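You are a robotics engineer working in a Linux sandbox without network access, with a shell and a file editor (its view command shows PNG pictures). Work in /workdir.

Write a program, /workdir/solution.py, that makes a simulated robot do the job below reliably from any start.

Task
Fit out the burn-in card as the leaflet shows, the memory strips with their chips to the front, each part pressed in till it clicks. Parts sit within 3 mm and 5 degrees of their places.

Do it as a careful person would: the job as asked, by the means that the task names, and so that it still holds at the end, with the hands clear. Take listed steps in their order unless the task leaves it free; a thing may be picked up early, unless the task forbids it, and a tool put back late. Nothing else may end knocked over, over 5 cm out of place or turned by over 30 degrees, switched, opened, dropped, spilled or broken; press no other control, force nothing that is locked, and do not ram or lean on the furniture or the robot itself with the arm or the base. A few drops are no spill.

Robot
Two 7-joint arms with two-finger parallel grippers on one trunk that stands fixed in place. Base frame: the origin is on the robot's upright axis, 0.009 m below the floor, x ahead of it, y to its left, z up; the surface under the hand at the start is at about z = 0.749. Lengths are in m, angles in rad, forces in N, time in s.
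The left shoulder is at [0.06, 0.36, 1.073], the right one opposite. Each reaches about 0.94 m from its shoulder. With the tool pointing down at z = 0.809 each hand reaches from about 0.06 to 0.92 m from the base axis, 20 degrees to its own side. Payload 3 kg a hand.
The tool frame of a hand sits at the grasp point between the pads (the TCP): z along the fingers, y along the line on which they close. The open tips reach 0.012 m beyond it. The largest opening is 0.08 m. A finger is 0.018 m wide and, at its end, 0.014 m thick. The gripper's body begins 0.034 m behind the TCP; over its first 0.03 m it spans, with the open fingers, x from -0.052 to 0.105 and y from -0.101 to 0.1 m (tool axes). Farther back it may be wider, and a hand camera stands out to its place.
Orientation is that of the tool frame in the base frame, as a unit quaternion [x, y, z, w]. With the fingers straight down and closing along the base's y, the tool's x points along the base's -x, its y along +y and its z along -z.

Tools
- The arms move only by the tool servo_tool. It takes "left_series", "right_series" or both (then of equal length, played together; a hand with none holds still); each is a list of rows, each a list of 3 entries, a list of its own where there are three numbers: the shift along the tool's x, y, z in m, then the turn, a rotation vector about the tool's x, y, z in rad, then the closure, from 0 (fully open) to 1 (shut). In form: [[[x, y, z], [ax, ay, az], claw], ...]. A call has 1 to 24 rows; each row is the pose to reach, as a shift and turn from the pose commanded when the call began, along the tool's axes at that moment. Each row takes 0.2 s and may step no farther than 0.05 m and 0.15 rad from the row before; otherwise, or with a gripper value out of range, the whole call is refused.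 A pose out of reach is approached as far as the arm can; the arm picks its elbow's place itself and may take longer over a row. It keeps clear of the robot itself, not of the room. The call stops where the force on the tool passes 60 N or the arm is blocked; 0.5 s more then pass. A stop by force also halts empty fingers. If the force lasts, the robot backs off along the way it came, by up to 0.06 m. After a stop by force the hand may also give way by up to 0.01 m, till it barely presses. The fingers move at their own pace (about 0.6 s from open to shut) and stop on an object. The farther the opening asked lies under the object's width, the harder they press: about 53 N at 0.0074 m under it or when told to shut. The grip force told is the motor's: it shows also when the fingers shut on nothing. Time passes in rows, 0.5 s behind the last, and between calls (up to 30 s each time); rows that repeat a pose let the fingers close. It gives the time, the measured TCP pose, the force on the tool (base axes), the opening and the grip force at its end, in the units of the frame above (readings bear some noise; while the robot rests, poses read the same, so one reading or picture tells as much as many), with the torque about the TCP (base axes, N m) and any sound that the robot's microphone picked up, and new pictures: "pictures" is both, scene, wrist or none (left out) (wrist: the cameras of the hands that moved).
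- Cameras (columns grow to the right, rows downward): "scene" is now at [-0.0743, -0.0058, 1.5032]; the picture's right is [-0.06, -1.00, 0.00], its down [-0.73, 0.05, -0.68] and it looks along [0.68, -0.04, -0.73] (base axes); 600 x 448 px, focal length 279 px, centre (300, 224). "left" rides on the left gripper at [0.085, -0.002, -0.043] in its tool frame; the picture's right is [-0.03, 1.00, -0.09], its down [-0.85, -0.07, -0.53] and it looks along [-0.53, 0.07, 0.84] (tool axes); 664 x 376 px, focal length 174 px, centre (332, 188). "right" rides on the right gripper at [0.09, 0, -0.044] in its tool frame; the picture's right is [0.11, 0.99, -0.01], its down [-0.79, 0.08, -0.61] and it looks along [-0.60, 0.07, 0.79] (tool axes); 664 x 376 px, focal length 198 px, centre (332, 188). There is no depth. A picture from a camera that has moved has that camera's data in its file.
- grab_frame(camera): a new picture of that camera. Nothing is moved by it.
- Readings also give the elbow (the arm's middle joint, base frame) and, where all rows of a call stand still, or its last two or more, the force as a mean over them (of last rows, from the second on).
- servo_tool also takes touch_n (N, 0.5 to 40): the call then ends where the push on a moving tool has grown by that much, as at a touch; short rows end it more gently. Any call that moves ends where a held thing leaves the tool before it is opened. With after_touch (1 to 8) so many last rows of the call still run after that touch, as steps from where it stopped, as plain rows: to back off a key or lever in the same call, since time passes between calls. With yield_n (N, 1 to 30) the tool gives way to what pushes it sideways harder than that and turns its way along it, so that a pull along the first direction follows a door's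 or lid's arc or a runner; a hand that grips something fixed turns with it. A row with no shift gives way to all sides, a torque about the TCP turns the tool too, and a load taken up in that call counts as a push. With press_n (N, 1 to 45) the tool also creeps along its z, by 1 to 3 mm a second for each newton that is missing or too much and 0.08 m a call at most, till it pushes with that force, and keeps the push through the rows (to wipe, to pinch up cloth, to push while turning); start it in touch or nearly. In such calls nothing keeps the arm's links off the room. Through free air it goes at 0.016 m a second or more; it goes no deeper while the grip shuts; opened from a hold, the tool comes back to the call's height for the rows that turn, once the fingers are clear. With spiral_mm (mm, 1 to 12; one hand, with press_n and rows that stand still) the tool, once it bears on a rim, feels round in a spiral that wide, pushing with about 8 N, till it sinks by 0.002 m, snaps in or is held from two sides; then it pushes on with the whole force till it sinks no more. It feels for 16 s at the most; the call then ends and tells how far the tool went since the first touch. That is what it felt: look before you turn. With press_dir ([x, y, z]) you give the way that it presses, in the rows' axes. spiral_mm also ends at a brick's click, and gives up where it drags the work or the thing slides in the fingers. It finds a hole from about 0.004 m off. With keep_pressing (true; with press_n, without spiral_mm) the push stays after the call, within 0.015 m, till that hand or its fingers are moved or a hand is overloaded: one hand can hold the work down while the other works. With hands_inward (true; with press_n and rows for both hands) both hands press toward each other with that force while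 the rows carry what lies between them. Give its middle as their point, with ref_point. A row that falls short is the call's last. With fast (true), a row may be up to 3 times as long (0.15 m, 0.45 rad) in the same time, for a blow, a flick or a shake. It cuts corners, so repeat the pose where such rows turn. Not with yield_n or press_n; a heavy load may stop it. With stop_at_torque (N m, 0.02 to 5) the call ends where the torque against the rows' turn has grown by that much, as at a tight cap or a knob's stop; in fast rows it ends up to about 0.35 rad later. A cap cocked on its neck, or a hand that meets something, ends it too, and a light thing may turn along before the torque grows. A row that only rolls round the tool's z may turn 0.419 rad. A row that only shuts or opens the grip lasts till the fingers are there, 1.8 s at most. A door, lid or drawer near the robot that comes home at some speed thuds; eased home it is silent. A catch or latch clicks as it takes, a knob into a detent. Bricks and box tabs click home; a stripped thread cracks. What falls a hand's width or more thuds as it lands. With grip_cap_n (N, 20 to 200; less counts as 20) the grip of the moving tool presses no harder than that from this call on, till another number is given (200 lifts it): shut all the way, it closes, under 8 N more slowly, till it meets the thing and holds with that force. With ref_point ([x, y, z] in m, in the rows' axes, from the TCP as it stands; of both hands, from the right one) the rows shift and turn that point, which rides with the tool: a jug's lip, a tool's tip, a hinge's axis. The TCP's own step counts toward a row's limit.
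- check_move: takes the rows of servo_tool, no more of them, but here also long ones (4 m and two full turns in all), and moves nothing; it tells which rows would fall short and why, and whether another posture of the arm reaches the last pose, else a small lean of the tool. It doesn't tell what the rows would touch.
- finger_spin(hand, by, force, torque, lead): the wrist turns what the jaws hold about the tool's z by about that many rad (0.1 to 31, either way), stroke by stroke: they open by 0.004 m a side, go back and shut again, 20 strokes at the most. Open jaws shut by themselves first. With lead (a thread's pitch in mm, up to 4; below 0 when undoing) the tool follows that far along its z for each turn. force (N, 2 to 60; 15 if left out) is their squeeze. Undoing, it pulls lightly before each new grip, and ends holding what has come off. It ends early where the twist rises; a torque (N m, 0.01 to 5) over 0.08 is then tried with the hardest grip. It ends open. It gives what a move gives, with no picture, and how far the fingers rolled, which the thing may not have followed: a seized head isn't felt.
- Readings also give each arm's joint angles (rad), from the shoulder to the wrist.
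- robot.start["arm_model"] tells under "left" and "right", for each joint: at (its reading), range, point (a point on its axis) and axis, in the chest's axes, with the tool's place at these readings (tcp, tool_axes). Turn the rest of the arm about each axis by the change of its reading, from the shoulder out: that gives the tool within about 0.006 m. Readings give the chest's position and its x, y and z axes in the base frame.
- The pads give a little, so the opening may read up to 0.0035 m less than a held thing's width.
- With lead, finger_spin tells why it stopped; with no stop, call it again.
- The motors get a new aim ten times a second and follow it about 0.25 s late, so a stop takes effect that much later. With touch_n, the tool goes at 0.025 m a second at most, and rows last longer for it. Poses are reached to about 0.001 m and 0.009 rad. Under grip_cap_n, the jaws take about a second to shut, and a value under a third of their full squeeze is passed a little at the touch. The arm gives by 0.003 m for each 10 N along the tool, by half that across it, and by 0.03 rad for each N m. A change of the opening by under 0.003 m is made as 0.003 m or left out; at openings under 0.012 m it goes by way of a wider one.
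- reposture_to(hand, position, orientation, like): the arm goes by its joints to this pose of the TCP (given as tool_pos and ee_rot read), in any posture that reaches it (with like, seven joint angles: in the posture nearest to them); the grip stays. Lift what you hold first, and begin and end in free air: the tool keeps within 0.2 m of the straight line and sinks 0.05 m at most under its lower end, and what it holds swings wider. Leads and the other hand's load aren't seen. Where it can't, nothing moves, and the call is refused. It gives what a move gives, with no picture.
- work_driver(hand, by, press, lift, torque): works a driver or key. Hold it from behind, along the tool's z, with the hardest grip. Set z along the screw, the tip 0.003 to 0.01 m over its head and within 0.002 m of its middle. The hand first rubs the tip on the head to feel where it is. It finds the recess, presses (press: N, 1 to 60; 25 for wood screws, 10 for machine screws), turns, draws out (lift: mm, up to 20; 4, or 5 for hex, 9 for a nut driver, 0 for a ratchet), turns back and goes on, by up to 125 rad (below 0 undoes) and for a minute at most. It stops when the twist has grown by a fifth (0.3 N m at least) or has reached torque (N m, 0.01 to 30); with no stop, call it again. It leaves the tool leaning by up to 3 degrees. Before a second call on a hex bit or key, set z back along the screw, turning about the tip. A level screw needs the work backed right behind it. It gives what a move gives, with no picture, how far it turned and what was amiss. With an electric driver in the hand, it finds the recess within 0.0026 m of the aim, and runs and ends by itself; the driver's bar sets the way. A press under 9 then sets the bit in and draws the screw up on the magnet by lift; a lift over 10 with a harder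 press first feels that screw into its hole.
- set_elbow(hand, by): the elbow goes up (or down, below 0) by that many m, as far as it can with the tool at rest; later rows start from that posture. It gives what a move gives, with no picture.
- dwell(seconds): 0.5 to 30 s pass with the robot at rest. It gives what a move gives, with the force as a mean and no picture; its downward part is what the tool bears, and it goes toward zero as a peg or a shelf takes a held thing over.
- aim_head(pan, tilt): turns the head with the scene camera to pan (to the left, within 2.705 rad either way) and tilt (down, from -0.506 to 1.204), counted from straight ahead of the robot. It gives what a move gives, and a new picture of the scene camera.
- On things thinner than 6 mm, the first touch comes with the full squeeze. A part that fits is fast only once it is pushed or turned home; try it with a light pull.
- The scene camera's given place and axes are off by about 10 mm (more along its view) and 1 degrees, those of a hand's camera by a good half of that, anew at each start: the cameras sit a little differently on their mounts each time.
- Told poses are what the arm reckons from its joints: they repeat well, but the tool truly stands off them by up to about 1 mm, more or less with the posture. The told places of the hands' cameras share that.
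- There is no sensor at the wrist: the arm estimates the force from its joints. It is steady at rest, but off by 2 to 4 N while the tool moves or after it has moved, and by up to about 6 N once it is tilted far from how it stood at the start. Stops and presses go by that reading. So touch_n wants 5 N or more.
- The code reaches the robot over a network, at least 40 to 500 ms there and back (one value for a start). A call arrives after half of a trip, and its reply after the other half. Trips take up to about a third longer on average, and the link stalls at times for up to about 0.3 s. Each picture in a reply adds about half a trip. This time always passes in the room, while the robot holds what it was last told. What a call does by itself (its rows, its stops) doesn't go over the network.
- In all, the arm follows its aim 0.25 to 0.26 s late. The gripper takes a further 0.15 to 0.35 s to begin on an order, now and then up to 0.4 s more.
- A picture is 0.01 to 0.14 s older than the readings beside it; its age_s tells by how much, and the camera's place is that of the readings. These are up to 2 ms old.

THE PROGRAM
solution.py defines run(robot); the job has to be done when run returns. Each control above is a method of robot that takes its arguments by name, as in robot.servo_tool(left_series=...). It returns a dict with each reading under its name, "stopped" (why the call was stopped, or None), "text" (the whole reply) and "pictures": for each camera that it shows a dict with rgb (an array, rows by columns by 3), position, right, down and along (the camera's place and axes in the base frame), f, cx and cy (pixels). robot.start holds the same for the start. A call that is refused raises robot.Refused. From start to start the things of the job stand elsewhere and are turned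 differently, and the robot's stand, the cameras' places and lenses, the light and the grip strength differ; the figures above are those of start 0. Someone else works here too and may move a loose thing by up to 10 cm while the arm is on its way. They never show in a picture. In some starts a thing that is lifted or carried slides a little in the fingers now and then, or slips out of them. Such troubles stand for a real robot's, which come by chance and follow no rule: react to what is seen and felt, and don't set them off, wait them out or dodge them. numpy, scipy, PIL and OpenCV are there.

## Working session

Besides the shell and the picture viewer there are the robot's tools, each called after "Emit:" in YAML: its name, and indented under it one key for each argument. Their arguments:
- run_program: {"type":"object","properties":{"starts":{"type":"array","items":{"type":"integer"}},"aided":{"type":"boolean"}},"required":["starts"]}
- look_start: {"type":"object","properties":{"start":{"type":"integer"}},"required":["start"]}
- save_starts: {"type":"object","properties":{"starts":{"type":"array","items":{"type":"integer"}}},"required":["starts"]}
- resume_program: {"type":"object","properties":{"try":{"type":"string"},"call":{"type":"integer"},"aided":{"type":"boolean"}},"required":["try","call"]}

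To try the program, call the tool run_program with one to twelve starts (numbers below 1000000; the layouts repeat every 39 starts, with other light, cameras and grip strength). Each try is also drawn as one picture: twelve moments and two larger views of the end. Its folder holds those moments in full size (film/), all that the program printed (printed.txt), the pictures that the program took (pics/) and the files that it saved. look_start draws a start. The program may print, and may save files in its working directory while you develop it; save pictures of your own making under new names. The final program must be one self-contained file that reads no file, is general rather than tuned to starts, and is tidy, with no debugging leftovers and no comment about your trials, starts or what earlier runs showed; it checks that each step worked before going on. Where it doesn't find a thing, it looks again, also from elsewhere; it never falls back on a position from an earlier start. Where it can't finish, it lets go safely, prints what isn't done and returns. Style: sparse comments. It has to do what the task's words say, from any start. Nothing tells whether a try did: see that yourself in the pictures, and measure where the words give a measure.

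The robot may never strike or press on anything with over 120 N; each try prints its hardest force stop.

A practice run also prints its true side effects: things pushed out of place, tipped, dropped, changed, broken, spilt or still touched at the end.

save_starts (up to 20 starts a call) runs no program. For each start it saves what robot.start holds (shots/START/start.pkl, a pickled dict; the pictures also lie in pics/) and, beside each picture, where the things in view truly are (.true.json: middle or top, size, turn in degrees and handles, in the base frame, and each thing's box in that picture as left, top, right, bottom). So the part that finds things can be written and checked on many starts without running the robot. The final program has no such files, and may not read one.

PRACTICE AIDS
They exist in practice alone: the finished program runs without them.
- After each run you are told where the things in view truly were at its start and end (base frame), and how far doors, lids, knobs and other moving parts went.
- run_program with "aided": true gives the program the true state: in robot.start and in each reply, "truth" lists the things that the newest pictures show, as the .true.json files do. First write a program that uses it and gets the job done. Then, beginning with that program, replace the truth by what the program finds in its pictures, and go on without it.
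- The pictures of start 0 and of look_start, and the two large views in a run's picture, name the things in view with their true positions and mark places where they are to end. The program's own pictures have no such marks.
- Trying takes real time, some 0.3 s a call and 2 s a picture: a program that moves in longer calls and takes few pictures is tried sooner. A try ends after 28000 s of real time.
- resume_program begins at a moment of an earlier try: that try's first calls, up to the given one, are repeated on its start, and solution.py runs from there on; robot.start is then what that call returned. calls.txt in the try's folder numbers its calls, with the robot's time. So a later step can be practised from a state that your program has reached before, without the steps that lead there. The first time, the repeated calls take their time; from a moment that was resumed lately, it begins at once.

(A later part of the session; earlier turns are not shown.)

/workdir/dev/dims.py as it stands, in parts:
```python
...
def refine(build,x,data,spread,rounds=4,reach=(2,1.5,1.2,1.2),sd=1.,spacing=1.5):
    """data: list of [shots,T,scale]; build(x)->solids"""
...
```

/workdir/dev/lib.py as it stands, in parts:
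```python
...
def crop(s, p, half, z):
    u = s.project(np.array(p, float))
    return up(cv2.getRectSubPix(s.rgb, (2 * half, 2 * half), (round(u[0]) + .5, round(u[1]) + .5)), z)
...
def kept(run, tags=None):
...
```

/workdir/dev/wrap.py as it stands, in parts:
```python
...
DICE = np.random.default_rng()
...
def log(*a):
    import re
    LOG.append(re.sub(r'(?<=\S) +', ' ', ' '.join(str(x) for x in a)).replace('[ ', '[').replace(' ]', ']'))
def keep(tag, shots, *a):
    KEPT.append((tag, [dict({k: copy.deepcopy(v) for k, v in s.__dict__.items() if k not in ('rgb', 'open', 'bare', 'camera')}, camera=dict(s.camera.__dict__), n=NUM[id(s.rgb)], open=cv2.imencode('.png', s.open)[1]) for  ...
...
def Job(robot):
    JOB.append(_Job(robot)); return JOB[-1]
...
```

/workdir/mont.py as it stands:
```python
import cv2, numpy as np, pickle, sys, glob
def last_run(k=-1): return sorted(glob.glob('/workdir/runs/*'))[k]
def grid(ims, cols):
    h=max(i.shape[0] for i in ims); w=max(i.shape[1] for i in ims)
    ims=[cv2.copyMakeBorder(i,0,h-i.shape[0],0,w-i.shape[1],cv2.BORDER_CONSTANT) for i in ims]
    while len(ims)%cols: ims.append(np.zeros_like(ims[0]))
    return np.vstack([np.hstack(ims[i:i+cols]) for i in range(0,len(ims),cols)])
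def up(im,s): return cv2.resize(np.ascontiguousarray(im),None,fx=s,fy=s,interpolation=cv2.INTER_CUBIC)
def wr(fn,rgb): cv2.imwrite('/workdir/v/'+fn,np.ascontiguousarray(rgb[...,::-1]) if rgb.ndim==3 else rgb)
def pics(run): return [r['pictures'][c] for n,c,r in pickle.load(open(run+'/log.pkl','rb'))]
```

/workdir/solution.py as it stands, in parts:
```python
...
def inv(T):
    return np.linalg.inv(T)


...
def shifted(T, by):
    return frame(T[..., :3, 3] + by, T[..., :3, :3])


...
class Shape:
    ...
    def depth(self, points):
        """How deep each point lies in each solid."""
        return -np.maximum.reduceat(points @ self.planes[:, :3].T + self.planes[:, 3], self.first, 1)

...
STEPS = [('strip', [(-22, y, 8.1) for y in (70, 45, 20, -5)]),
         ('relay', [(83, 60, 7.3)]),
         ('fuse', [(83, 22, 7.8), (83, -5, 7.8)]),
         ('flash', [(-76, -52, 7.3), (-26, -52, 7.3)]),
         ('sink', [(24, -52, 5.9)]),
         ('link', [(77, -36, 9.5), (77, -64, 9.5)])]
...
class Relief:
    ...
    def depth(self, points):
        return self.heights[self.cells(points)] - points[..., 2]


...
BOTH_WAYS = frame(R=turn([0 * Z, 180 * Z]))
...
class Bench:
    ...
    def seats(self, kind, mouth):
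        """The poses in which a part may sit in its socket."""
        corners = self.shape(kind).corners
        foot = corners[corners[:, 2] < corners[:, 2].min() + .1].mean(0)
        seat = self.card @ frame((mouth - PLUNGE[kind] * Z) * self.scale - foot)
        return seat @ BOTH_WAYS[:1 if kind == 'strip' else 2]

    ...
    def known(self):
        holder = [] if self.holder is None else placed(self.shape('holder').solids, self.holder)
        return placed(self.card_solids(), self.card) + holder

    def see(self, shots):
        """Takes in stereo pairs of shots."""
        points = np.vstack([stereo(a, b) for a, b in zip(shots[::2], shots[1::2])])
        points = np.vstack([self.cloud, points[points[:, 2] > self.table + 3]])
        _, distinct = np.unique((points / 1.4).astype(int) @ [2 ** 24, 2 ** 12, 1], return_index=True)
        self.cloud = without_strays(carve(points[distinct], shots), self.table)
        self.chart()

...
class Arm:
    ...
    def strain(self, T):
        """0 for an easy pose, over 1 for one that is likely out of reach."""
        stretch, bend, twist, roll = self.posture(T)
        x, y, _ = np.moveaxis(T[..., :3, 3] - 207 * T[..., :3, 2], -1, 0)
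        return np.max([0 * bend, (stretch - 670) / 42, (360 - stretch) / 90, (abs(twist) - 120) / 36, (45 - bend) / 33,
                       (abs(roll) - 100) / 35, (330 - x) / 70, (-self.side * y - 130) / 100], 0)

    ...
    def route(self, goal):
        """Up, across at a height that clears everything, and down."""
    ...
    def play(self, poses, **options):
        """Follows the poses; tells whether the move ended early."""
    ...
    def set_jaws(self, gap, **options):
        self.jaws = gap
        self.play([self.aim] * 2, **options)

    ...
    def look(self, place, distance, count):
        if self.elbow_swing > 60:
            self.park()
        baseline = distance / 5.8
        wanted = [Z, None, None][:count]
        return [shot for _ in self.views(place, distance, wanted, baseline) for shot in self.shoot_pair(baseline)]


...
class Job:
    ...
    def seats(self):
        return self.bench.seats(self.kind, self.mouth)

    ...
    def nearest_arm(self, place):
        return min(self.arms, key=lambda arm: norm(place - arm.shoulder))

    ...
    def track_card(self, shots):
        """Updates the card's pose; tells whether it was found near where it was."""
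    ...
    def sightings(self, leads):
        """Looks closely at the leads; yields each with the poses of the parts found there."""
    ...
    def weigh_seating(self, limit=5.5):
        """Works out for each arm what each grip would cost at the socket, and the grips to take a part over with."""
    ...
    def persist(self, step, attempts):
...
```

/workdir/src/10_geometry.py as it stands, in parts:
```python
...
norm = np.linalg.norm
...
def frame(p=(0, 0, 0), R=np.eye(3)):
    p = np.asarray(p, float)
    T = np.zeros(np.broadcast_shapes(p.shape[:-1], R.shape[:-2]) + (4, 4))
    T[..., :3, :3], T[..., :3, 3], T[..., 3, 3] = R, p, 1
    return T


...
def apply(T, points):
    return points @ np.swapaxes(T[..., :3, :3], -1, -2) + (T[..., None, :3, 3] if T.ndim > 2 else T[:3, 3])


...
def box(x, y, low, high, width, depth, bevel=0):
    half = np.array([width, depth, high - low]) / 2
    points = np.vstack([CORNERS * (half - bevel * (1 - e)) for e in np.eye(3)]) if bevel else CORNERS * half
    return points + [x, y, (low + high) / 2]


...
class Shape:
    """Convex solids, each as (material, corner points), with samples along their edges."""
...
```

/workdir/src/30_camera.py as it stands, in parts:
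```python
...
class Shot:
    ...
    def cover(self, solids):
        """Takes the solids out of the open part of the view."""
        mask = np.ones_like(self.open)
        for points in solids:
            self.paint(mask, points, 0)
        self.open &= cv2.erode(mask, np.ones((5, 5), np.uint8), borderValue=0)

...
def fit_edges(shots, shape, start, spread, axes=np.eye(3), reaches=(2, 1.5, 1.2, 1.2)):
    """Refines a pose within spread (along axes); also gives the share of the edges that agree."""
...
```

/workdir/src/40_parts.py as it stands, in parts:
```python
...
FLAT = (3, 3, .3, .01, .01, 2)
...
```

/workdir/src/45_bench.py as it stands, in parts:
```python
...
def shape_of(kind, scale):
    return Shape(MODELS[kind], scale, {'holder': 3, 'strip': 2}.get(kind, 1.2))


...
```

View /workdir/v/t.png

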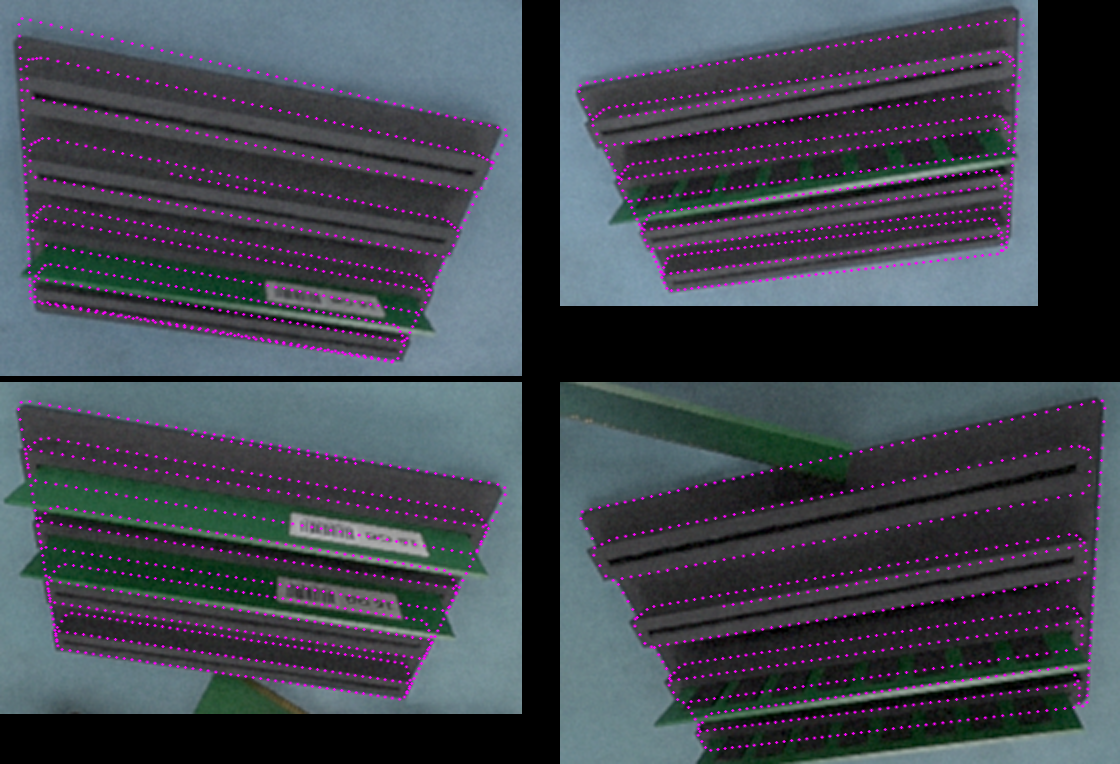

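```bash
cd /workdir/dev && cat > t.py <<'E'
from dims import *
def build(x):
    L,W,h,l,w,H,p=x
    return [('dark',box(0,0,0,h,L,W))]+[('dark',box(0,p*k,h,H,l,w)) for k in (-1.5,-.5,.5,1.5)]
x=[155.5,99.7,5.5,145,11,15.8,23.6]
data=[]
for st in (15,17,18,12,13,14,9,16,10,11):
    sc,K=kept(st,['strips']); _,L=kept(st,['look']); L=[l for l in L if l[1]=='strip']
    table=L[0][3]; sh=Shape(build(x),sc,3)
    for S,ss in K:
        if abs(ss[0][2,3]-table-21)>5: continue
        for s in S: s.cover([apply(o,shape_of('strip',sc).corners) for o in ss])
        T=frame([*ss[0][:2,3],table],ss[0][:3,:3])
        fits=[fit_edges(S,sh,T@frame(Y*k*23.6*sc),FLAT,reaches=(3,2,1.5,1.2)) for k in (-1.5,-.5,.5,1.5)]
        print(st,len(ss),np.round([f[1] for f in fits],2))
        if len(ss)<3: data.append([S,max(fits,key=lambda f:f[1])[0],sc])
x=refine(build,x,data,[2,2,.2,.01,.01,2],rounds=10,spacing=3)
E
python3 t.py
```

```text
15 4 [0.3  0.54 0.29 0.18]
15 3 [0.3  0.48 0.27 0.15]
15 2 [0.21 0.33 0.46 0.31]
15 1 [0.28 0.37 0.5  0.34]
17 4 [0.23 0.47 0.26 0.19]
17 2 [0.21 0.22 0.33 0.21]
17 1 [0.3  0.39 0.29 0.29]
17 1 [0.46 0.37 0.32 0.1 ]
18 4 [0.31 0.57 0.33 0.2 ]
18 3 [0.24 0.52 0.26 0.17]
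18 2 [0.16 0.26 0.5  0.33]
18 1 [0.55 0.36 0.23 0.14]
12 4 [0.29 0.5  0.29 0.21]
12 3 [0.26 0.52 0.3  0.17]
12 2 [0.32 0.49 0.29 0.12]
12 1 [0.35 0.52 0.19 0.14]
13 4 [0.29 0.54 0.36 0.24]
13 3 [0.09 0.13 0.26 0.63]
13 2 [0.09 0.17 0.34 0.59]
13 1 [0.26 0.4  0.57 0.42]
14 4 [0.13 0.17 0.35 0.25]
14 4 [0.2  0.3  0.52 0.3 ]
14 3 [0.18 0.24 0.47 0.33]
14 2 [0.22 0.32 0.48 0.23]
14 1 [0.22 0.36 0.55 0.36]
9 4 [0.21 0.23 0.27 0.41]
9 3 [0.19 0.29 0.49 0.27]
9 2 [0.42 0.53 0.29 0.17]
9 1 [0.41 0.54 0.41 0.23]
16 4 [0.26 0.38 0.23 0.16]
16 2 [0.3  0.49 0.35 0.26]
16 1 [0.31 0.52 0.38 0.27]
10 4 [0.48 0.22 0.12 0.09]
10 3 [0.18 0.33 0.49 0.21]
10 2 [0.1  0.12 0.3  0.51]
10 1 [0.1  0.13 0.15 0.39]
11 4 [0.26 0.47 0.3  0.17]
11 3 [0.26 0.47 0.3  0.25]
11 2 [0.17 0.32 0.49 0.32]
11 1 [0.17 0.21 0.36 0.46]
0.492 [155.34  99.53   5.06 144.48  10.37  15.7   23.86]
0.695 [155.19  99.49   4.94 144.27  10.22  15.64  23.94]
0.724 [155.05  99.46   4.9  144.18  10.19  15.59  23.96]
0.728 [154.92  99.46   4.88 144.13  10.18  15.54  23.97]
0.735 [154.8   99.46   4.86 144.1   10.18  15.51  23.97]
0.738 [154.68  99.47   4.85 144.06  10.19  15.48  23.97]
0.743 [154.59  99.47   4.84 144.05  10.19  15.45  23.97]
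0.743 [154.51  99.48   4.83 144.04  10.19  15.43  23.97]
0.744 [154.43  99.5    4.82 144.04  10.2   15.4   23.97]
0.742 [154.34  99.51   4.8  144.04  10.2   15.37  23.97]
```

```bash
cd /workdir/dev && cat > drops.py <<'E'


def _run(robot):
    job = Job(robot)
    job.persist(job.set_up, 3)
    job.kind = 'strip'; mouths = list(STEPS[0][1]); n = DICE.integers(0, 3)
    for k in range(4):
        job.mouth = mouths[0]
        if k < n:
            if job.persist(job.fit, 3): mouths.pop(0)
            continue
        try:
            job.clicked, job.rest_force = False, None
            leads = job.leads(); job.weigh_seating(); places = job.places
            arm = next(filter(None, itertools.starmap(job.pick, job.sightings(leads))), None)
            if not arm: break
            path = arm.route(shifted(job.seats[0] @ arm.grip, 57 * Z))
            if arm.strain(path[-1]) > 1: path = arm.route(shifted(job.seats[0] @ BOTH_WAYS[1] @ arm.grip, 57 * Z))
            arm.play(path[:DICE.integers(3, len(path))])
            arm.load = None; at = (arm.pose @ inv(arm.grip))[:3, 3]
            arm.set_jaws(12)
        except Trouble as t:
            log('TROUBLE', t)
            if job.last_seen is None: continue
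            at, job.last_seen, job.places = job.last_seen, None, places
        at = at + DICE.normal(0, 10, 3)
        place = np.r_[at[:2], 5 + job.bench.exact.depth(at * [1, 1, 0])]
        shots = job.nearest_arm(place).look(place + 20 * Z, 150, 3)
        job.track_card(shots)
        keep('drop', shots, place, job.bench.table, job.bench.known(), [t for t in robot.truth if t['name'].startswith('memory strip')])
        job.bench.see(shots)
E
cd .. && cat src/*.py dev/wrap.py dev/drops.py > solution.py && python3 -c "import solution"
```

```text
(no output)
```

Emit:
run_program:
  starts: [39,40,42,44,46,49,51,52]
  aided: true

```text
start 39: the program ran to its end; ended at 594 s after 348 calls; force stops 0; side effects: none; picture: runs/026_start39/film.png
truly, at the start (base frame, m): memory strip middle [0.664, 0.273, 0.771], turned -159.0 degrees; memory strip middle [0.672, 0.251, 0.771], turned -159.0 degrees; memory strip middle [0.681, 0.228, 0.771], turned -159.0 degrees; memory strip middle [0.689, 0.206, 0.771], turned -159.0 degrees; flash carrier middle [0.51, -0.148, 0.76], turned 131.0 degrees; flash carrier middle [0.805, -0.007, 0.76], turned 112.0 degrees; heat sink middle [0.514, 0.044, 0.76], turned 142.0 degrees; orange relay middle [0.557, -0.293, 0.757], turned -146.0 degrees; blade fuse middle [0.63, -0.259, 0.751], turned -171.0 degrees; blade fuse middle [0.471, -0.032, 0.751], turned 144.0 degrees; bias link middle [0.778, -0.24, 0.754], turned 98.0 degrees; bias link middle [0.612, -0.144, 0.76], turned 146.0 degrees; round sensor middle [0.575, 0.392, 0.77], turned -82.0 degrees; cube sensor middle [0.583, 0.339, 0.767], turned -82.0 degrees; clamp thumb nut middle [0.642, 0.345, 0.764], turned -82.0 degrees; clamp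 thumb nut middle [0.634, 0.402, 0.764], turned -82.0 degrees
truly, at the end (base frame, m): memory strip middle [0.742, 0.054, 0.78], turned -91.0 degrees; memory strip middle [0.712, 0.057, 0.783], turned -91.0 degrees; memory strip middle [0.705, 0.127, 0.776], turned -94.0 degrees; memory strip middle [0.692, 0.152, 0.784], turned -127.0 degrees; flash carrier middle [0.51, -0.148, 0.76], turned 131.0 degrees; flash carrier middle [0.805, -0.007, 0.76], turned 112.0 degrees; heat sink middle [0.514, 0.044, 0.76], turned 142.0 degrees; orange relay middle [0.557, -0.293, 0.757], turned -146.0 degrees; blade fuse middle [0.63, -0.259, 0.751], turned -171.0 degrees; blade fuse middle [0.471, -0.032, 0.751], turned 144.0 degrees; bias link middle [0.612, -0.144, 0.76], turned 146.0 degrees; memory strip holder middle [0.676, 0.242, 0.757], turned -68.0 degrees; burn-in card middle [0.673, 0.032, 0.766], turned -91.0 degrees; socket thumb nut middle [0.598, -0.46, 0.809], turned -82.0 degrees; socket thumb nut middle [0.608, -0.531, 0.809], turned -82.0 degrees; pressure plate middle [0.603, -0.496, 0.798], turned -82.0 degrees
fitted 1 calls 348 pics 111 cpu 50 []

start 40: the program ran to its end; ended at 607 s after 350 calls; force stops 0; side effects: none; picture: runs/026_start40/film.png
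truly, at the start (base frame, m): memory strip middle [0.557, 0.323, 0.757], turned 28.0 degrees; memory strip middle [0.568, 0.302, 0.757], turned 28.0 degrees; memory strip middle [0.578, 0.284, 0.757], turned -152.0 degrees; memory strip middle [0.59, 0.263, 0.757], turned -152.0 degrees; flash carrier middle [0.773, 0.092, 0.747], turned 40.0 degrees; flash carrier middle [0.799, -0.067, 0.747], turned -3.0 degrees; heat sink middle [0.713, -0.134, 0.753], turned 159.0 degrees; orange relay middle [0.716, -0.039, 0.748], turned 125.0 degrees; blade fuse middle [0.803, 0.163, 0.738], turned -77.0 degrees; blade fuse middle [0.702, -0.195, 0.738], turned 157.0 degrees; bias link middle [0.802, -0.01, 0.741], turned 170.0 degrees; bias link middle [0.49, -0.096, 0.741], turned -163.0 degrees; memory strip holder middle [0.573, 0.293, 0.744], turned -62.0 degrees; scorched contact block middle [0.624, -0.253, 0.75], turned -85.0 degrees; spare part pad middle [0.624, -0.253, 0.739], turned -85.0 degrees; plug holder middle [0.66, -0.103, 0.744], turned -88.0 degrees
truly, at the end (base frame, m): memory strip middle [0.703, 0.134, 0.767], turned -85.0 degrees; memory strip middle [0.611, 0.266, 0.758], turned 20.0 degrees; memory strip middle [0.631, 0.207, 0.765], turned -88.0 degrees; memory strip middle [0.677, 0.132, 0.767], turned -85.0 degrees; flash carrier middle [0.773, 0.092, 0.747], turned 40.0 degrees; flash carrier middle [0.799, -0.067, 0.747], turned -3.0 degrees; heat sink middle [0.713, -0.134, 0.753], turned 159.0 degrees; orange relay middle [0.716, -0.039, 0.748], turned 125.0 degrees; blade fuse middle [0.702, -0.195, 0.738], turned 157.0 degrees; bias link middle [0.802, -0.01, 0.741], turned 170.0 degrees; bias link middle [0.49, -0.096, 0.741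], turned -163.0 degrees; memory strip holder middle [0.572, 0.296, 0.744], turned -61.0 degrees; clamp thumb nut middle [0.634, 0.418, 0.751], turned -93.0 degrees; cube sensor middle [0.576, 0.423, 0.754], turned -93.0 degrees; burn-in card middle [0.637, 0.105, 0.753], turned -85.0 degrees; spacer sleeve middle [0.694, 0.415, 0.778], turned -93.0 degrees
fitted 2 calls 350 pics 108 cpu 48 []

start 42: the program did not end by itself; ended at 386 s after 259 calls; force stops 0; side effects: none; picture: runs/026_start42/film.png
truly, at the start (base frame, m): memory strip middle [0.518, 0.22, 0.767], turned 169.0 degrees; memory strip middle [0.513, 0.198, 0.767], turned 169.0 degrees; memory strip middle [0.509, 0.176, 0.767], turned 169.0 degrees; memory strip middle [0.504, 0.152, 0.767], turned -11.0 degrees; flash carrier middle [0.419, -0.098, 0.758], turned 91.0 degrees; flash carrier middle [0.721, -0.049, 0.758], turned -74.0 degrees; heat sink middle [0.749, -0.334, 0.758], turned -145.0 degrees; orange relay middle [0.403, -0.29, 0.755], turned 127.0 degrees; blade fuse middle [0.754, -0.083, 0.749], turned 2.0 degrees; bias link middle [0.608, -0.227, 0.757], turned 64.0 degrees; bias link middle [0.453, -0.169, 0.752], turned 138.0 degrees; spacer sleeve middle [0.599, 0.303, 0.787], turned -98.0 degrees; spacer sleeve middle [0.606, 0.355, 0.787], turned -98.0 degrees; clamp thumb nut middle [0.541, 0.31, 0.763], turned -98.0 degrees; memory strip holder middle [0.511, 0.186, 0.755], turned -101.0 degrees; cube sensor middle [0.485, 0.32, 0.765], turned -98.0 degrees
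truly, at the end (base frame, m): memory strip middle [0.517, 0.221, 0.767], turned 169.0 degrees; memory strip middle [0.513, 0.199, 0.767], turned 169.0 degrees; memory strip middle [0.644, 0.013, 0.777], turned -90.0 degrees; memory strip middle [0.667, 0.013, 0.777], turned -90.0 degrees; flash carrier middle [0.419, -0.098, 0.758], turned 91.0 degrees; flash carrier middle [0.721, -0.049, 0.758], turned -74.0 degrees; heat sink middle [0.749, -0.334, 0.758], turned -145.0 degrees; orange relay middle [0.403, -0.29, 0.755], turned 127.0 degrees; blade fuse middle [0.754, -0.083, 0.749], turned 2.0 degrees; blade fuse middle [0.465, -0.106, 0.749], turned -178.0 degrees; bias link middle [0.608, -0.227, 0.757], turned 64.0 degrees; bias link middle [0.453, -0.169, 0.752], turned 138.0 degrees; memory strip holder middle [0.511, 0.187, 0.755], turned -101.0 degrees; clamp thumb nut middle [0.541, 0.31, 0.763], turned -98.0 degrees; spacer sleeve middle [0.599, 0.303, 0.787], turned -98.0 degrees; cube sensor middle [0.485, 0.32, 0.765], turned -98.0 degrees

start 44: the program ran to its end; ended at 530 s after 348 calls; force stops 0; side effects: none; picture: runs/026_start44/film.png
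truly, at the start (base frame, m): memory strip middle [0.686, 0.318, 0.768], turned 177.0 degrees; memory strip middle [0.684, 0.294, 0.768], turned 177.0 degrees; memory strip middle [0.683, 0.271, 0.768], turned 177.0 degrees; memory strip middle [0.682, 0.247, 0.768], turned 177.0 degrees; flash carrier middle [0.706, -0.233, 0.757], turned 52.0 degrees; flash carrier middle [0.839, 0.016, 0.757], turned -135.0 degrees; heat sink middle [0.793, -0.068, 0.757], turned -132.0 degrees; orange relay middle [0.782, -0.198, 0.754], turned 66.0 degrees; blade fuse middle [0.655, -0.229, 0.749], turned -115.0 degrees; blade fuse middle [0.689, -0.309, 0.749], turned -143.0 degrees; bias link middle [0.645, -0.079, 0.757], turned -16.0 degrees; bias link middle [0.589, -0.207, 0.751], turned -17.0 degrees; scorched contact block middle [0.585, -0.287, 0.76], turned -99.0 degrees; plug holder middle [0.652, -0.133, 0.754], turned -100.0 degrees; spare part pad middle [0.585, -0.287, 0.749], turned -99.0 degrees; memory strip holder middle [0.684, 0.281, 0.755], turned -93.0 degrees
truly, at the end (base frame, m): memory strip middle [0.711, 0.163, 0.772], turned -106.0 degrees; memory strip middle [0.735, 0.081, 0.78], turned -98.0 degrees; memory strip middle [0.681, 0.192, 0.767], turned -115.0 degrees; memory strip middle [0.761, 0.078, 0.777], turned -98.0 degrees; flash carrier middle [0.706, -0.233, 0.757], turned 52.0 degrees; flash carrier middle [0.839, 0.016, 0.757], turned -135.0 degrees; heat sink middle [0.793, -0.068, 0.757], turned -132.0 degrees; orange relay middle [0.782, -0.198, 0.754], turned 66.0 degrees; blade fuse middle [0.655, -0.229, 0.749], turned -115.0 degrees; bias link middle [0.645, -0.079, 0.757], turned -16.0 degrees; bias link middle [0.589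, -0.207, 0.751], turned -17.0 degrees; memory strip holder middle [0.684, 0.279, 0.755], turned -93.0 degrees; burn-in card middle [0.691, 0.065, 0.763], turned -98.0 degrees; socket thumb nut middle [0.58, -0.45, 0.805], turned -154.0 degrees; spacer sleeve middle [0.797, 0.362, 0.789], turned -99.0 degrees; clamp thumb nut middle [0.736, 0.371, 0.762], turned -99.0 degrees
fitted 1 calls 348 pics 111 cpu 50 []

start 46: the program ran to its end; ended at 453 s after 322 calls; force stops 0; side effects: none; picture: runs/026_start46/film.png
truly, at the start (base frame, m): memory strip middle [0.675, 0.274, 0.756], turned -25.0 degrees; memory strip middle [0.665, 0.253, 0.756], turned -25.0 degrees; memory strip middle [0.656, 0.233, 0.756], turned -25.0 degrees; memory strip middle [0.646, 0.212, 0.756], turned -25.0 degrees; flash carrier middle [0.59, -0.187, 0.746], turned -144.0 degrees; flash carrier middle [0.543, -0.034, 0.746], turned -57.0 degrees; heat sink middle [0.845, -0.02, 0.746], turned -6.0 degrees; orange relay middle [0.816, -0.259, 0.743], turned -38.0 degrees; blade fuse middle [0.849, 0.154, 0.737], turned -82.0 degrees; blade fuse middle [0.499, -0.142, 0.737], turned 59.0 degrees; bias link middle [0.808, -0.083, 0.74], turned 88.0 degrees; bias link middle [0.658, -0.237, 0.74], turned 177.0 degrees; plug holder middle [0.695, -0.142, 0.743], turned -108.0 degrees; scorched contact block middle [0.573, -0.306, 0.75], turned -64.0 degrees; burn-in card middle [0.71, 0.046, 0.751], turned -100.0 degrees; spare part pad middle [0.573, -0.306, 0.739]
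truly, at the end (base frame, m): memory strip middle [0.728, 0.185, 0.752], turned -42.0 degrees; memory strip middle [0.666, 0.256, 0.756], turned -24.0 degrees; memory strip middle [0.78, 0.055, 0.772], turned -100.0 degrees; memory strip middle [0.674, 0.18, 0.741], turned -23.0 degrees; flash carrier middle [0.59, -0.187, 0.746], turned -144.0 degrees; flash carrier middle [0.543, -0.034, 0.746], turned -57.0 degrees; heat sink middle [0.845, -0.02, 0.746], turned -6.0 degrees; orange relay middle [0.816, -0.259, 0.743], turned -38.0 degrees; blade fuse middle [0.499, -0.142, 0.737], turned 59.0 degrees; bias link middle [0.658, -0.237, 0.74], turned 177.0 degrees; memory strip holder middle [0.661, 0.245, 0.743], turned -114.0 degrees; clamp thumb nut middle [0.799, 0.31, 0.751], turned -123.0 degrees; spacer sleeve middle [0.85, 0.278, 0.777], turned -123.0 degrees; burn-in card middle [0.71, 0.046, 0.751], turned -100.0 degrees; cube sensor middle [0.75, 0.343, 0.752], turned -123.0 degrees; peg board middle [0.814, 0.334, 0.746], turned -123.0 degrees
fitted 0 calls 322 pics 107 cpu 54 ['it was moved']

start 49: the program ran to its end; ended at 500 s after 350 calls; force stops 0; side effects: none; picture: runs/026_start49/film.png
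truly, at the start (base frame, m): memory strip middle [0.64, 0.42, 0.755], turned -152.0 degrees; memory strip middle [0.651, 0.399, 0.755], turned -152.0 degrees; memory strip middle [0.663, 0.378, 0.755], turned -152.0 degrees; memory strip middle [0.674, 0.357, 0.755], turned -152.0 degrees; flash carrier middle [0.454, 0.157, 0.744], turned 54.0 degrees; flash carrier middle [0.799, -0.132, 0.744], turned -162.0 degrees; heat sink middle [0.762, 0.189, 0.744], turned 163.0 degrees; orange relay middle [0.751, 0.003, 0.741], turned 11.0 degrees; blade fuse middle [0.727, -0.117, 0.74], turned 56.0 degrees; blade fuse middle [0.48, -0.008, 0.736], turned -165.0 degrees; bias link middle [0.655, 0.024, 0.738], turned -63.0 degrees; bias link middle [0.507, -0.051, 0.741], turned -160.0 degrees; cube sensor middle [0.508, 0.447, 0.751], turned -71.0 degrees; clamp thumb nut middle [0.565, 0.464, 0.748], turned -71.0 degrees; spacer sleeve middle [0.623, 0.485, 0.776], turned -71.0 degrees; plug holder middle [0.628, -0.077, 0.741], turned -79.0 degrees
truly, at the end (base frame, m): memory strip middle [0.629, 0.189, 0.756], turned -68.0 degrees; memory strip middle [0.622, 0.362, 0.751], turned -151.0 degrees; memory strip middle [0.692, 0.264, 0.735], turned -82.0 degrees; memory strip middle [0.661, 0.203, 0.764], turned -70.0 degrees; flash carrier middle [0.454, 0.157, 0.744], turned 54.0 degrees; flash carrier middle [0.799, -0.132, 0.744], turned -162.0 degrees; heat sink middle [0.762, 0.189, 0.744], turned 163.0 degrees; orange relay middle [0.751, 0.003, 0.741], turned 11.0 degrees; blade fuse middle [0.727, -0.117, 0.74], turned 56.0 degrees; bias link middle [0.655, 0.024, 0.738], turned -63.0 degrees; bias link middle [0.507, -0.051, 0.741], turned -160.0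 degrees; memory strip holder middle [0.657, 0.389, 0.742], turned -61.0 degrees; spacer sleeve middle [0.623, 0.485, 0.776], turned -71.0 degrees; clamp thumb nut middle [0.565, 0.464, 0.748], turned -71.0 degrees; cube sensor middle [0.508, 0.447, 0.751], turned -71.0 degrees; peg board middle [0.556, 0.492, 0.744], turned -71.0 degrees
fitted 1 calls 350 pics 111 cpu 49 []

start 51: the program ran to its end; ended at 519 s after 346 calls; force stops 0; side effects: none; picture: runs/026_start51/film.png
truly, at the start (base frame, m): memory strip middle [0.676, 0.298, 0.762], turned -11.0 degrees; memory strip middle [0.671, 0.275, 0.762], turned -11.0 degrees; memory strip middle [0.666, 0.251, 0.762], turned -11.0 degrees; memory strip middle [0.662, 0.228, 0.762], turned -11.0 degrees; flash carrier middle [0.804, 0.095, 0.752], turned 45.0 degrees; flash carrier middle [0.817, 0.012, 0.752], turned 78.0 degrees; heat sink middle [0.842, -0.174, 0.752], turned 134.0 degrees; orange relay middle [0.719, -0.181, 0.755], turned -170.0 degrees; blade fuse middle [0.546, 0.028, 0.743], turned -139.0 degrees; blade fuse middle [0.6, -0.253, 0.743], turned 8.0 degrees; bias link middle [0.833, -0.044, 0.745], turned -53.0 degrees; bias link middle [0.495, -0.031, 0.745], turned -34.0 degrees; socket thumb nut middle [0.658, -0.407, 0.801], turned -66.0 degrees; scorched contact block middle [0.674, -0.304, 0.754], turned -83.0 degrees; spare part pad middle [0.674, -0.304, 0.743], turned -83.0 degrees; pressure plate middle [0.673, -0.44, 0.789], turned -66.0 degrees
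truly, at the end (base frame, m): memory strip middle [0.696, 0.08, 0.778], turned -83.0 degrees; memory strip middle [0.707, 0.082, 0.773], turned -83.0 degrees; memory strip middle [0.745, 0.086, 0.772], turned -83.0 degrees; memory strip middle [0.72, 0.083, 0.772], turned -83.0 degrees; flash carrier middle [0.804, 0.095, 0.752], turned 45.0 degrees; flash carrier middle [0.817, 0.012, 0.752], turned 78.0 degrees; heat sink middle [0.842, -0.174, 0.752], turned 134.0 degrees; orange relay middle [0.719, -0.181, 0.755], turned -170.0 degrees; blade fuse middle [0.546, 0.028, 0.743], turned -139.0 degrees; blade fuse middle [0.6, -0.253, 0.743], turned 8.0 degrees; bias link middle [0.833, -0.044, 0.745], turned -53.0 degrees; bias link middle [0.495, -0.031, 0.745], turned -34.0 degrees; burn-in card middle [0.679, 0.055, 0.757], turned -83.0 degrees; burn-in card leaflet middle [0.966, 0.051, 0.884], turned -84.0 degrees; memory strip holder middle [0.67, 0.268, 0.749], turned -99.0 degrees; socket thumb nut middle [0.658, -0.407, 0.801], turned -66.0 degrees
fitted 2 calls 346 pics 108 cpu 51 []

start 52: the program ran to its end; ended at 557 s after 353 calls; force stops 0; side effects: none; picture: runs/026_start52/film.png
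truly, at the start (base frame, m): memory strip middle [0.539, 0.289, 0.76], turned -178.0 degrees; memory strip middle [0.54, 0.265, 0.76], turned -178.0 degrees; memory strip middle [0.541, 0.241, 0.76], turned -178.0 degrees; memory strip middle [0.542, 0.216, 0.76], turned 2.0 degrees; flash carrier middle [0.445, 0.123, 0.749], turned -170.0 degrees; flash carrier middle [0.763, 0.093, 0.749], turned -130.0 degrees; heat sink middle [0.585, -0.094, 0.755], turned 123.0 degrees; orange relay middle [0.766, -0.011, 0.746], turned -103.0 degrees; blade fuse middle [0.773, -0.066, 0.741], turned 115.0 degrees; blade fuse middle [0.72, -0.252, 0.741], turned 110.0 degrees; bias link middle [0.846, -0.198, 0.743], turned -137.0 degrees; bias link middle [0.481, -0.125, 0.743], turned 158.0 degrees; plug holder middle [0.638, -0.134, 0.746], turned -88.0 degrees; scorched contact block middle [0.589, -0.3, 0.753], turned -88.0 degrees; spare part pad middle [0.589, -0.3, 0.741], turned -88.0 degrees; memory strip holder middle [0.54, 0.252, 0.747], turned -88.0 degrees
truly, at the end (base frame, m): memory strip middle [0.669, 0.136, 0.764], turned -92.0 degrees; memory strip middle [0.564, 0.277, 0.756], turned 179.0 degrees; memory strip middle [0.641, 0.115, 0.77], turned -105.0 degrees; memory strip middle [0.589, 0.155, 0.761], turned -41.0 degrees; flash carrier middle [0.445, 0.123, 0.749], turned -170.0 degrees; flash carrier middle [0.763, 0.093, 0.749], turned -130.0 degrees; heat sink middle [0.585, -0.094, 0.755], turned 123.0 degrees; orange relay middle [0.766, -0.011, 0.746], turned -103.0 degrees; blade fuse middle [0.773, -0.066, 0.741], turned 115.0 degrees; blade fuse middle [0.72, -0.252, 0.741], turned 110.0 degrees; bias link middle [0.846, -0.198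, 0.743], turned -137.0 degrees; bias link middle [0.481, -0.125, 0.743], turned 158.0 degrees; burn-in card middle [0.611, 0.066, 0.755], turned -92.0 degrees; burn-in card leaflet middle [0.903, 0.12, 0.867], turned -86.0 degrees; socket thumb nut middle [0.659, -0.512, 0.807], turned -100.0 degrees; memory strip holder middle [0.54, 0.253, 0.747], turned -88.0 degrees
fitted 0 calls 353 pics 114 cpu 50 []
```

```bash
cd /workdir/runs/026_start42; ls; tail -5 printed.txt; tail -4 calls.txt | cut -c1-300; dmesg 2>/dev/null | tail -3; cd /workdir/dev; cat > t.py <<'E'
from lib import *
ims=[]
for r in sorted(glob.glob('/workdir/runs/026*')):
    if not os.path.exists(r+'/kept.pkl'): continue
    sc,K=kept(r,['drop'])
    for S,place,table,known,truth in K:
        ims.append(crop(S[2],place+10*Z,115,1.1))
        t=min((t for t in truth if t['name']=='memory strip'),key=lambda t:norm(np.array(t['centre'])*1000-place))
        print(r[-2:],(np.array(t['centre'])*1000-place).round(),t['tilt'],end='; ')
wr('t.png',(255*(grid(ims,6)/255)**.7).astype(np.uint8))
E
python3 t.py
```

```text
calls.txt
film
film.png
pics
printed.txt
solution.py
256 384.1 s servo_tool
257 384.3 s grab_frame
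258 385.6 s servo_tool
259 385.7 s grab_frame
39 [4. 8. 6.] 37; 39 [  9. -11.  11.] 1; 39 [  8. -15.  21.] 41; 40 [-26.  -7.   6.] 36; 40 [ 2. 29. 17.] 71; 44 [ 0. -9. 14.] 11; 44 [-6.  5.  6.] 37; 44 [ 6. -7. 20.] 41; 46 [ 5. -3.  0.] 75; 46 [ 13. -11.  18.] 7; 46 [-1. 13. 11.] 91; 49 [0. 8. 3.] 87; 49 [ 66. -12. -16.] 90; 49 [-23.  20.  12.] 95; 51 [-9.  1. 17.] 0; 51 [ -3. -12.   4.] 0; 52 [ -2. -21.  17.] 85; 52 [14. 26. -2.] 36; 52 [-26.   1.  16.] 0; 52 [-21.  19.  12.] 110; 
```

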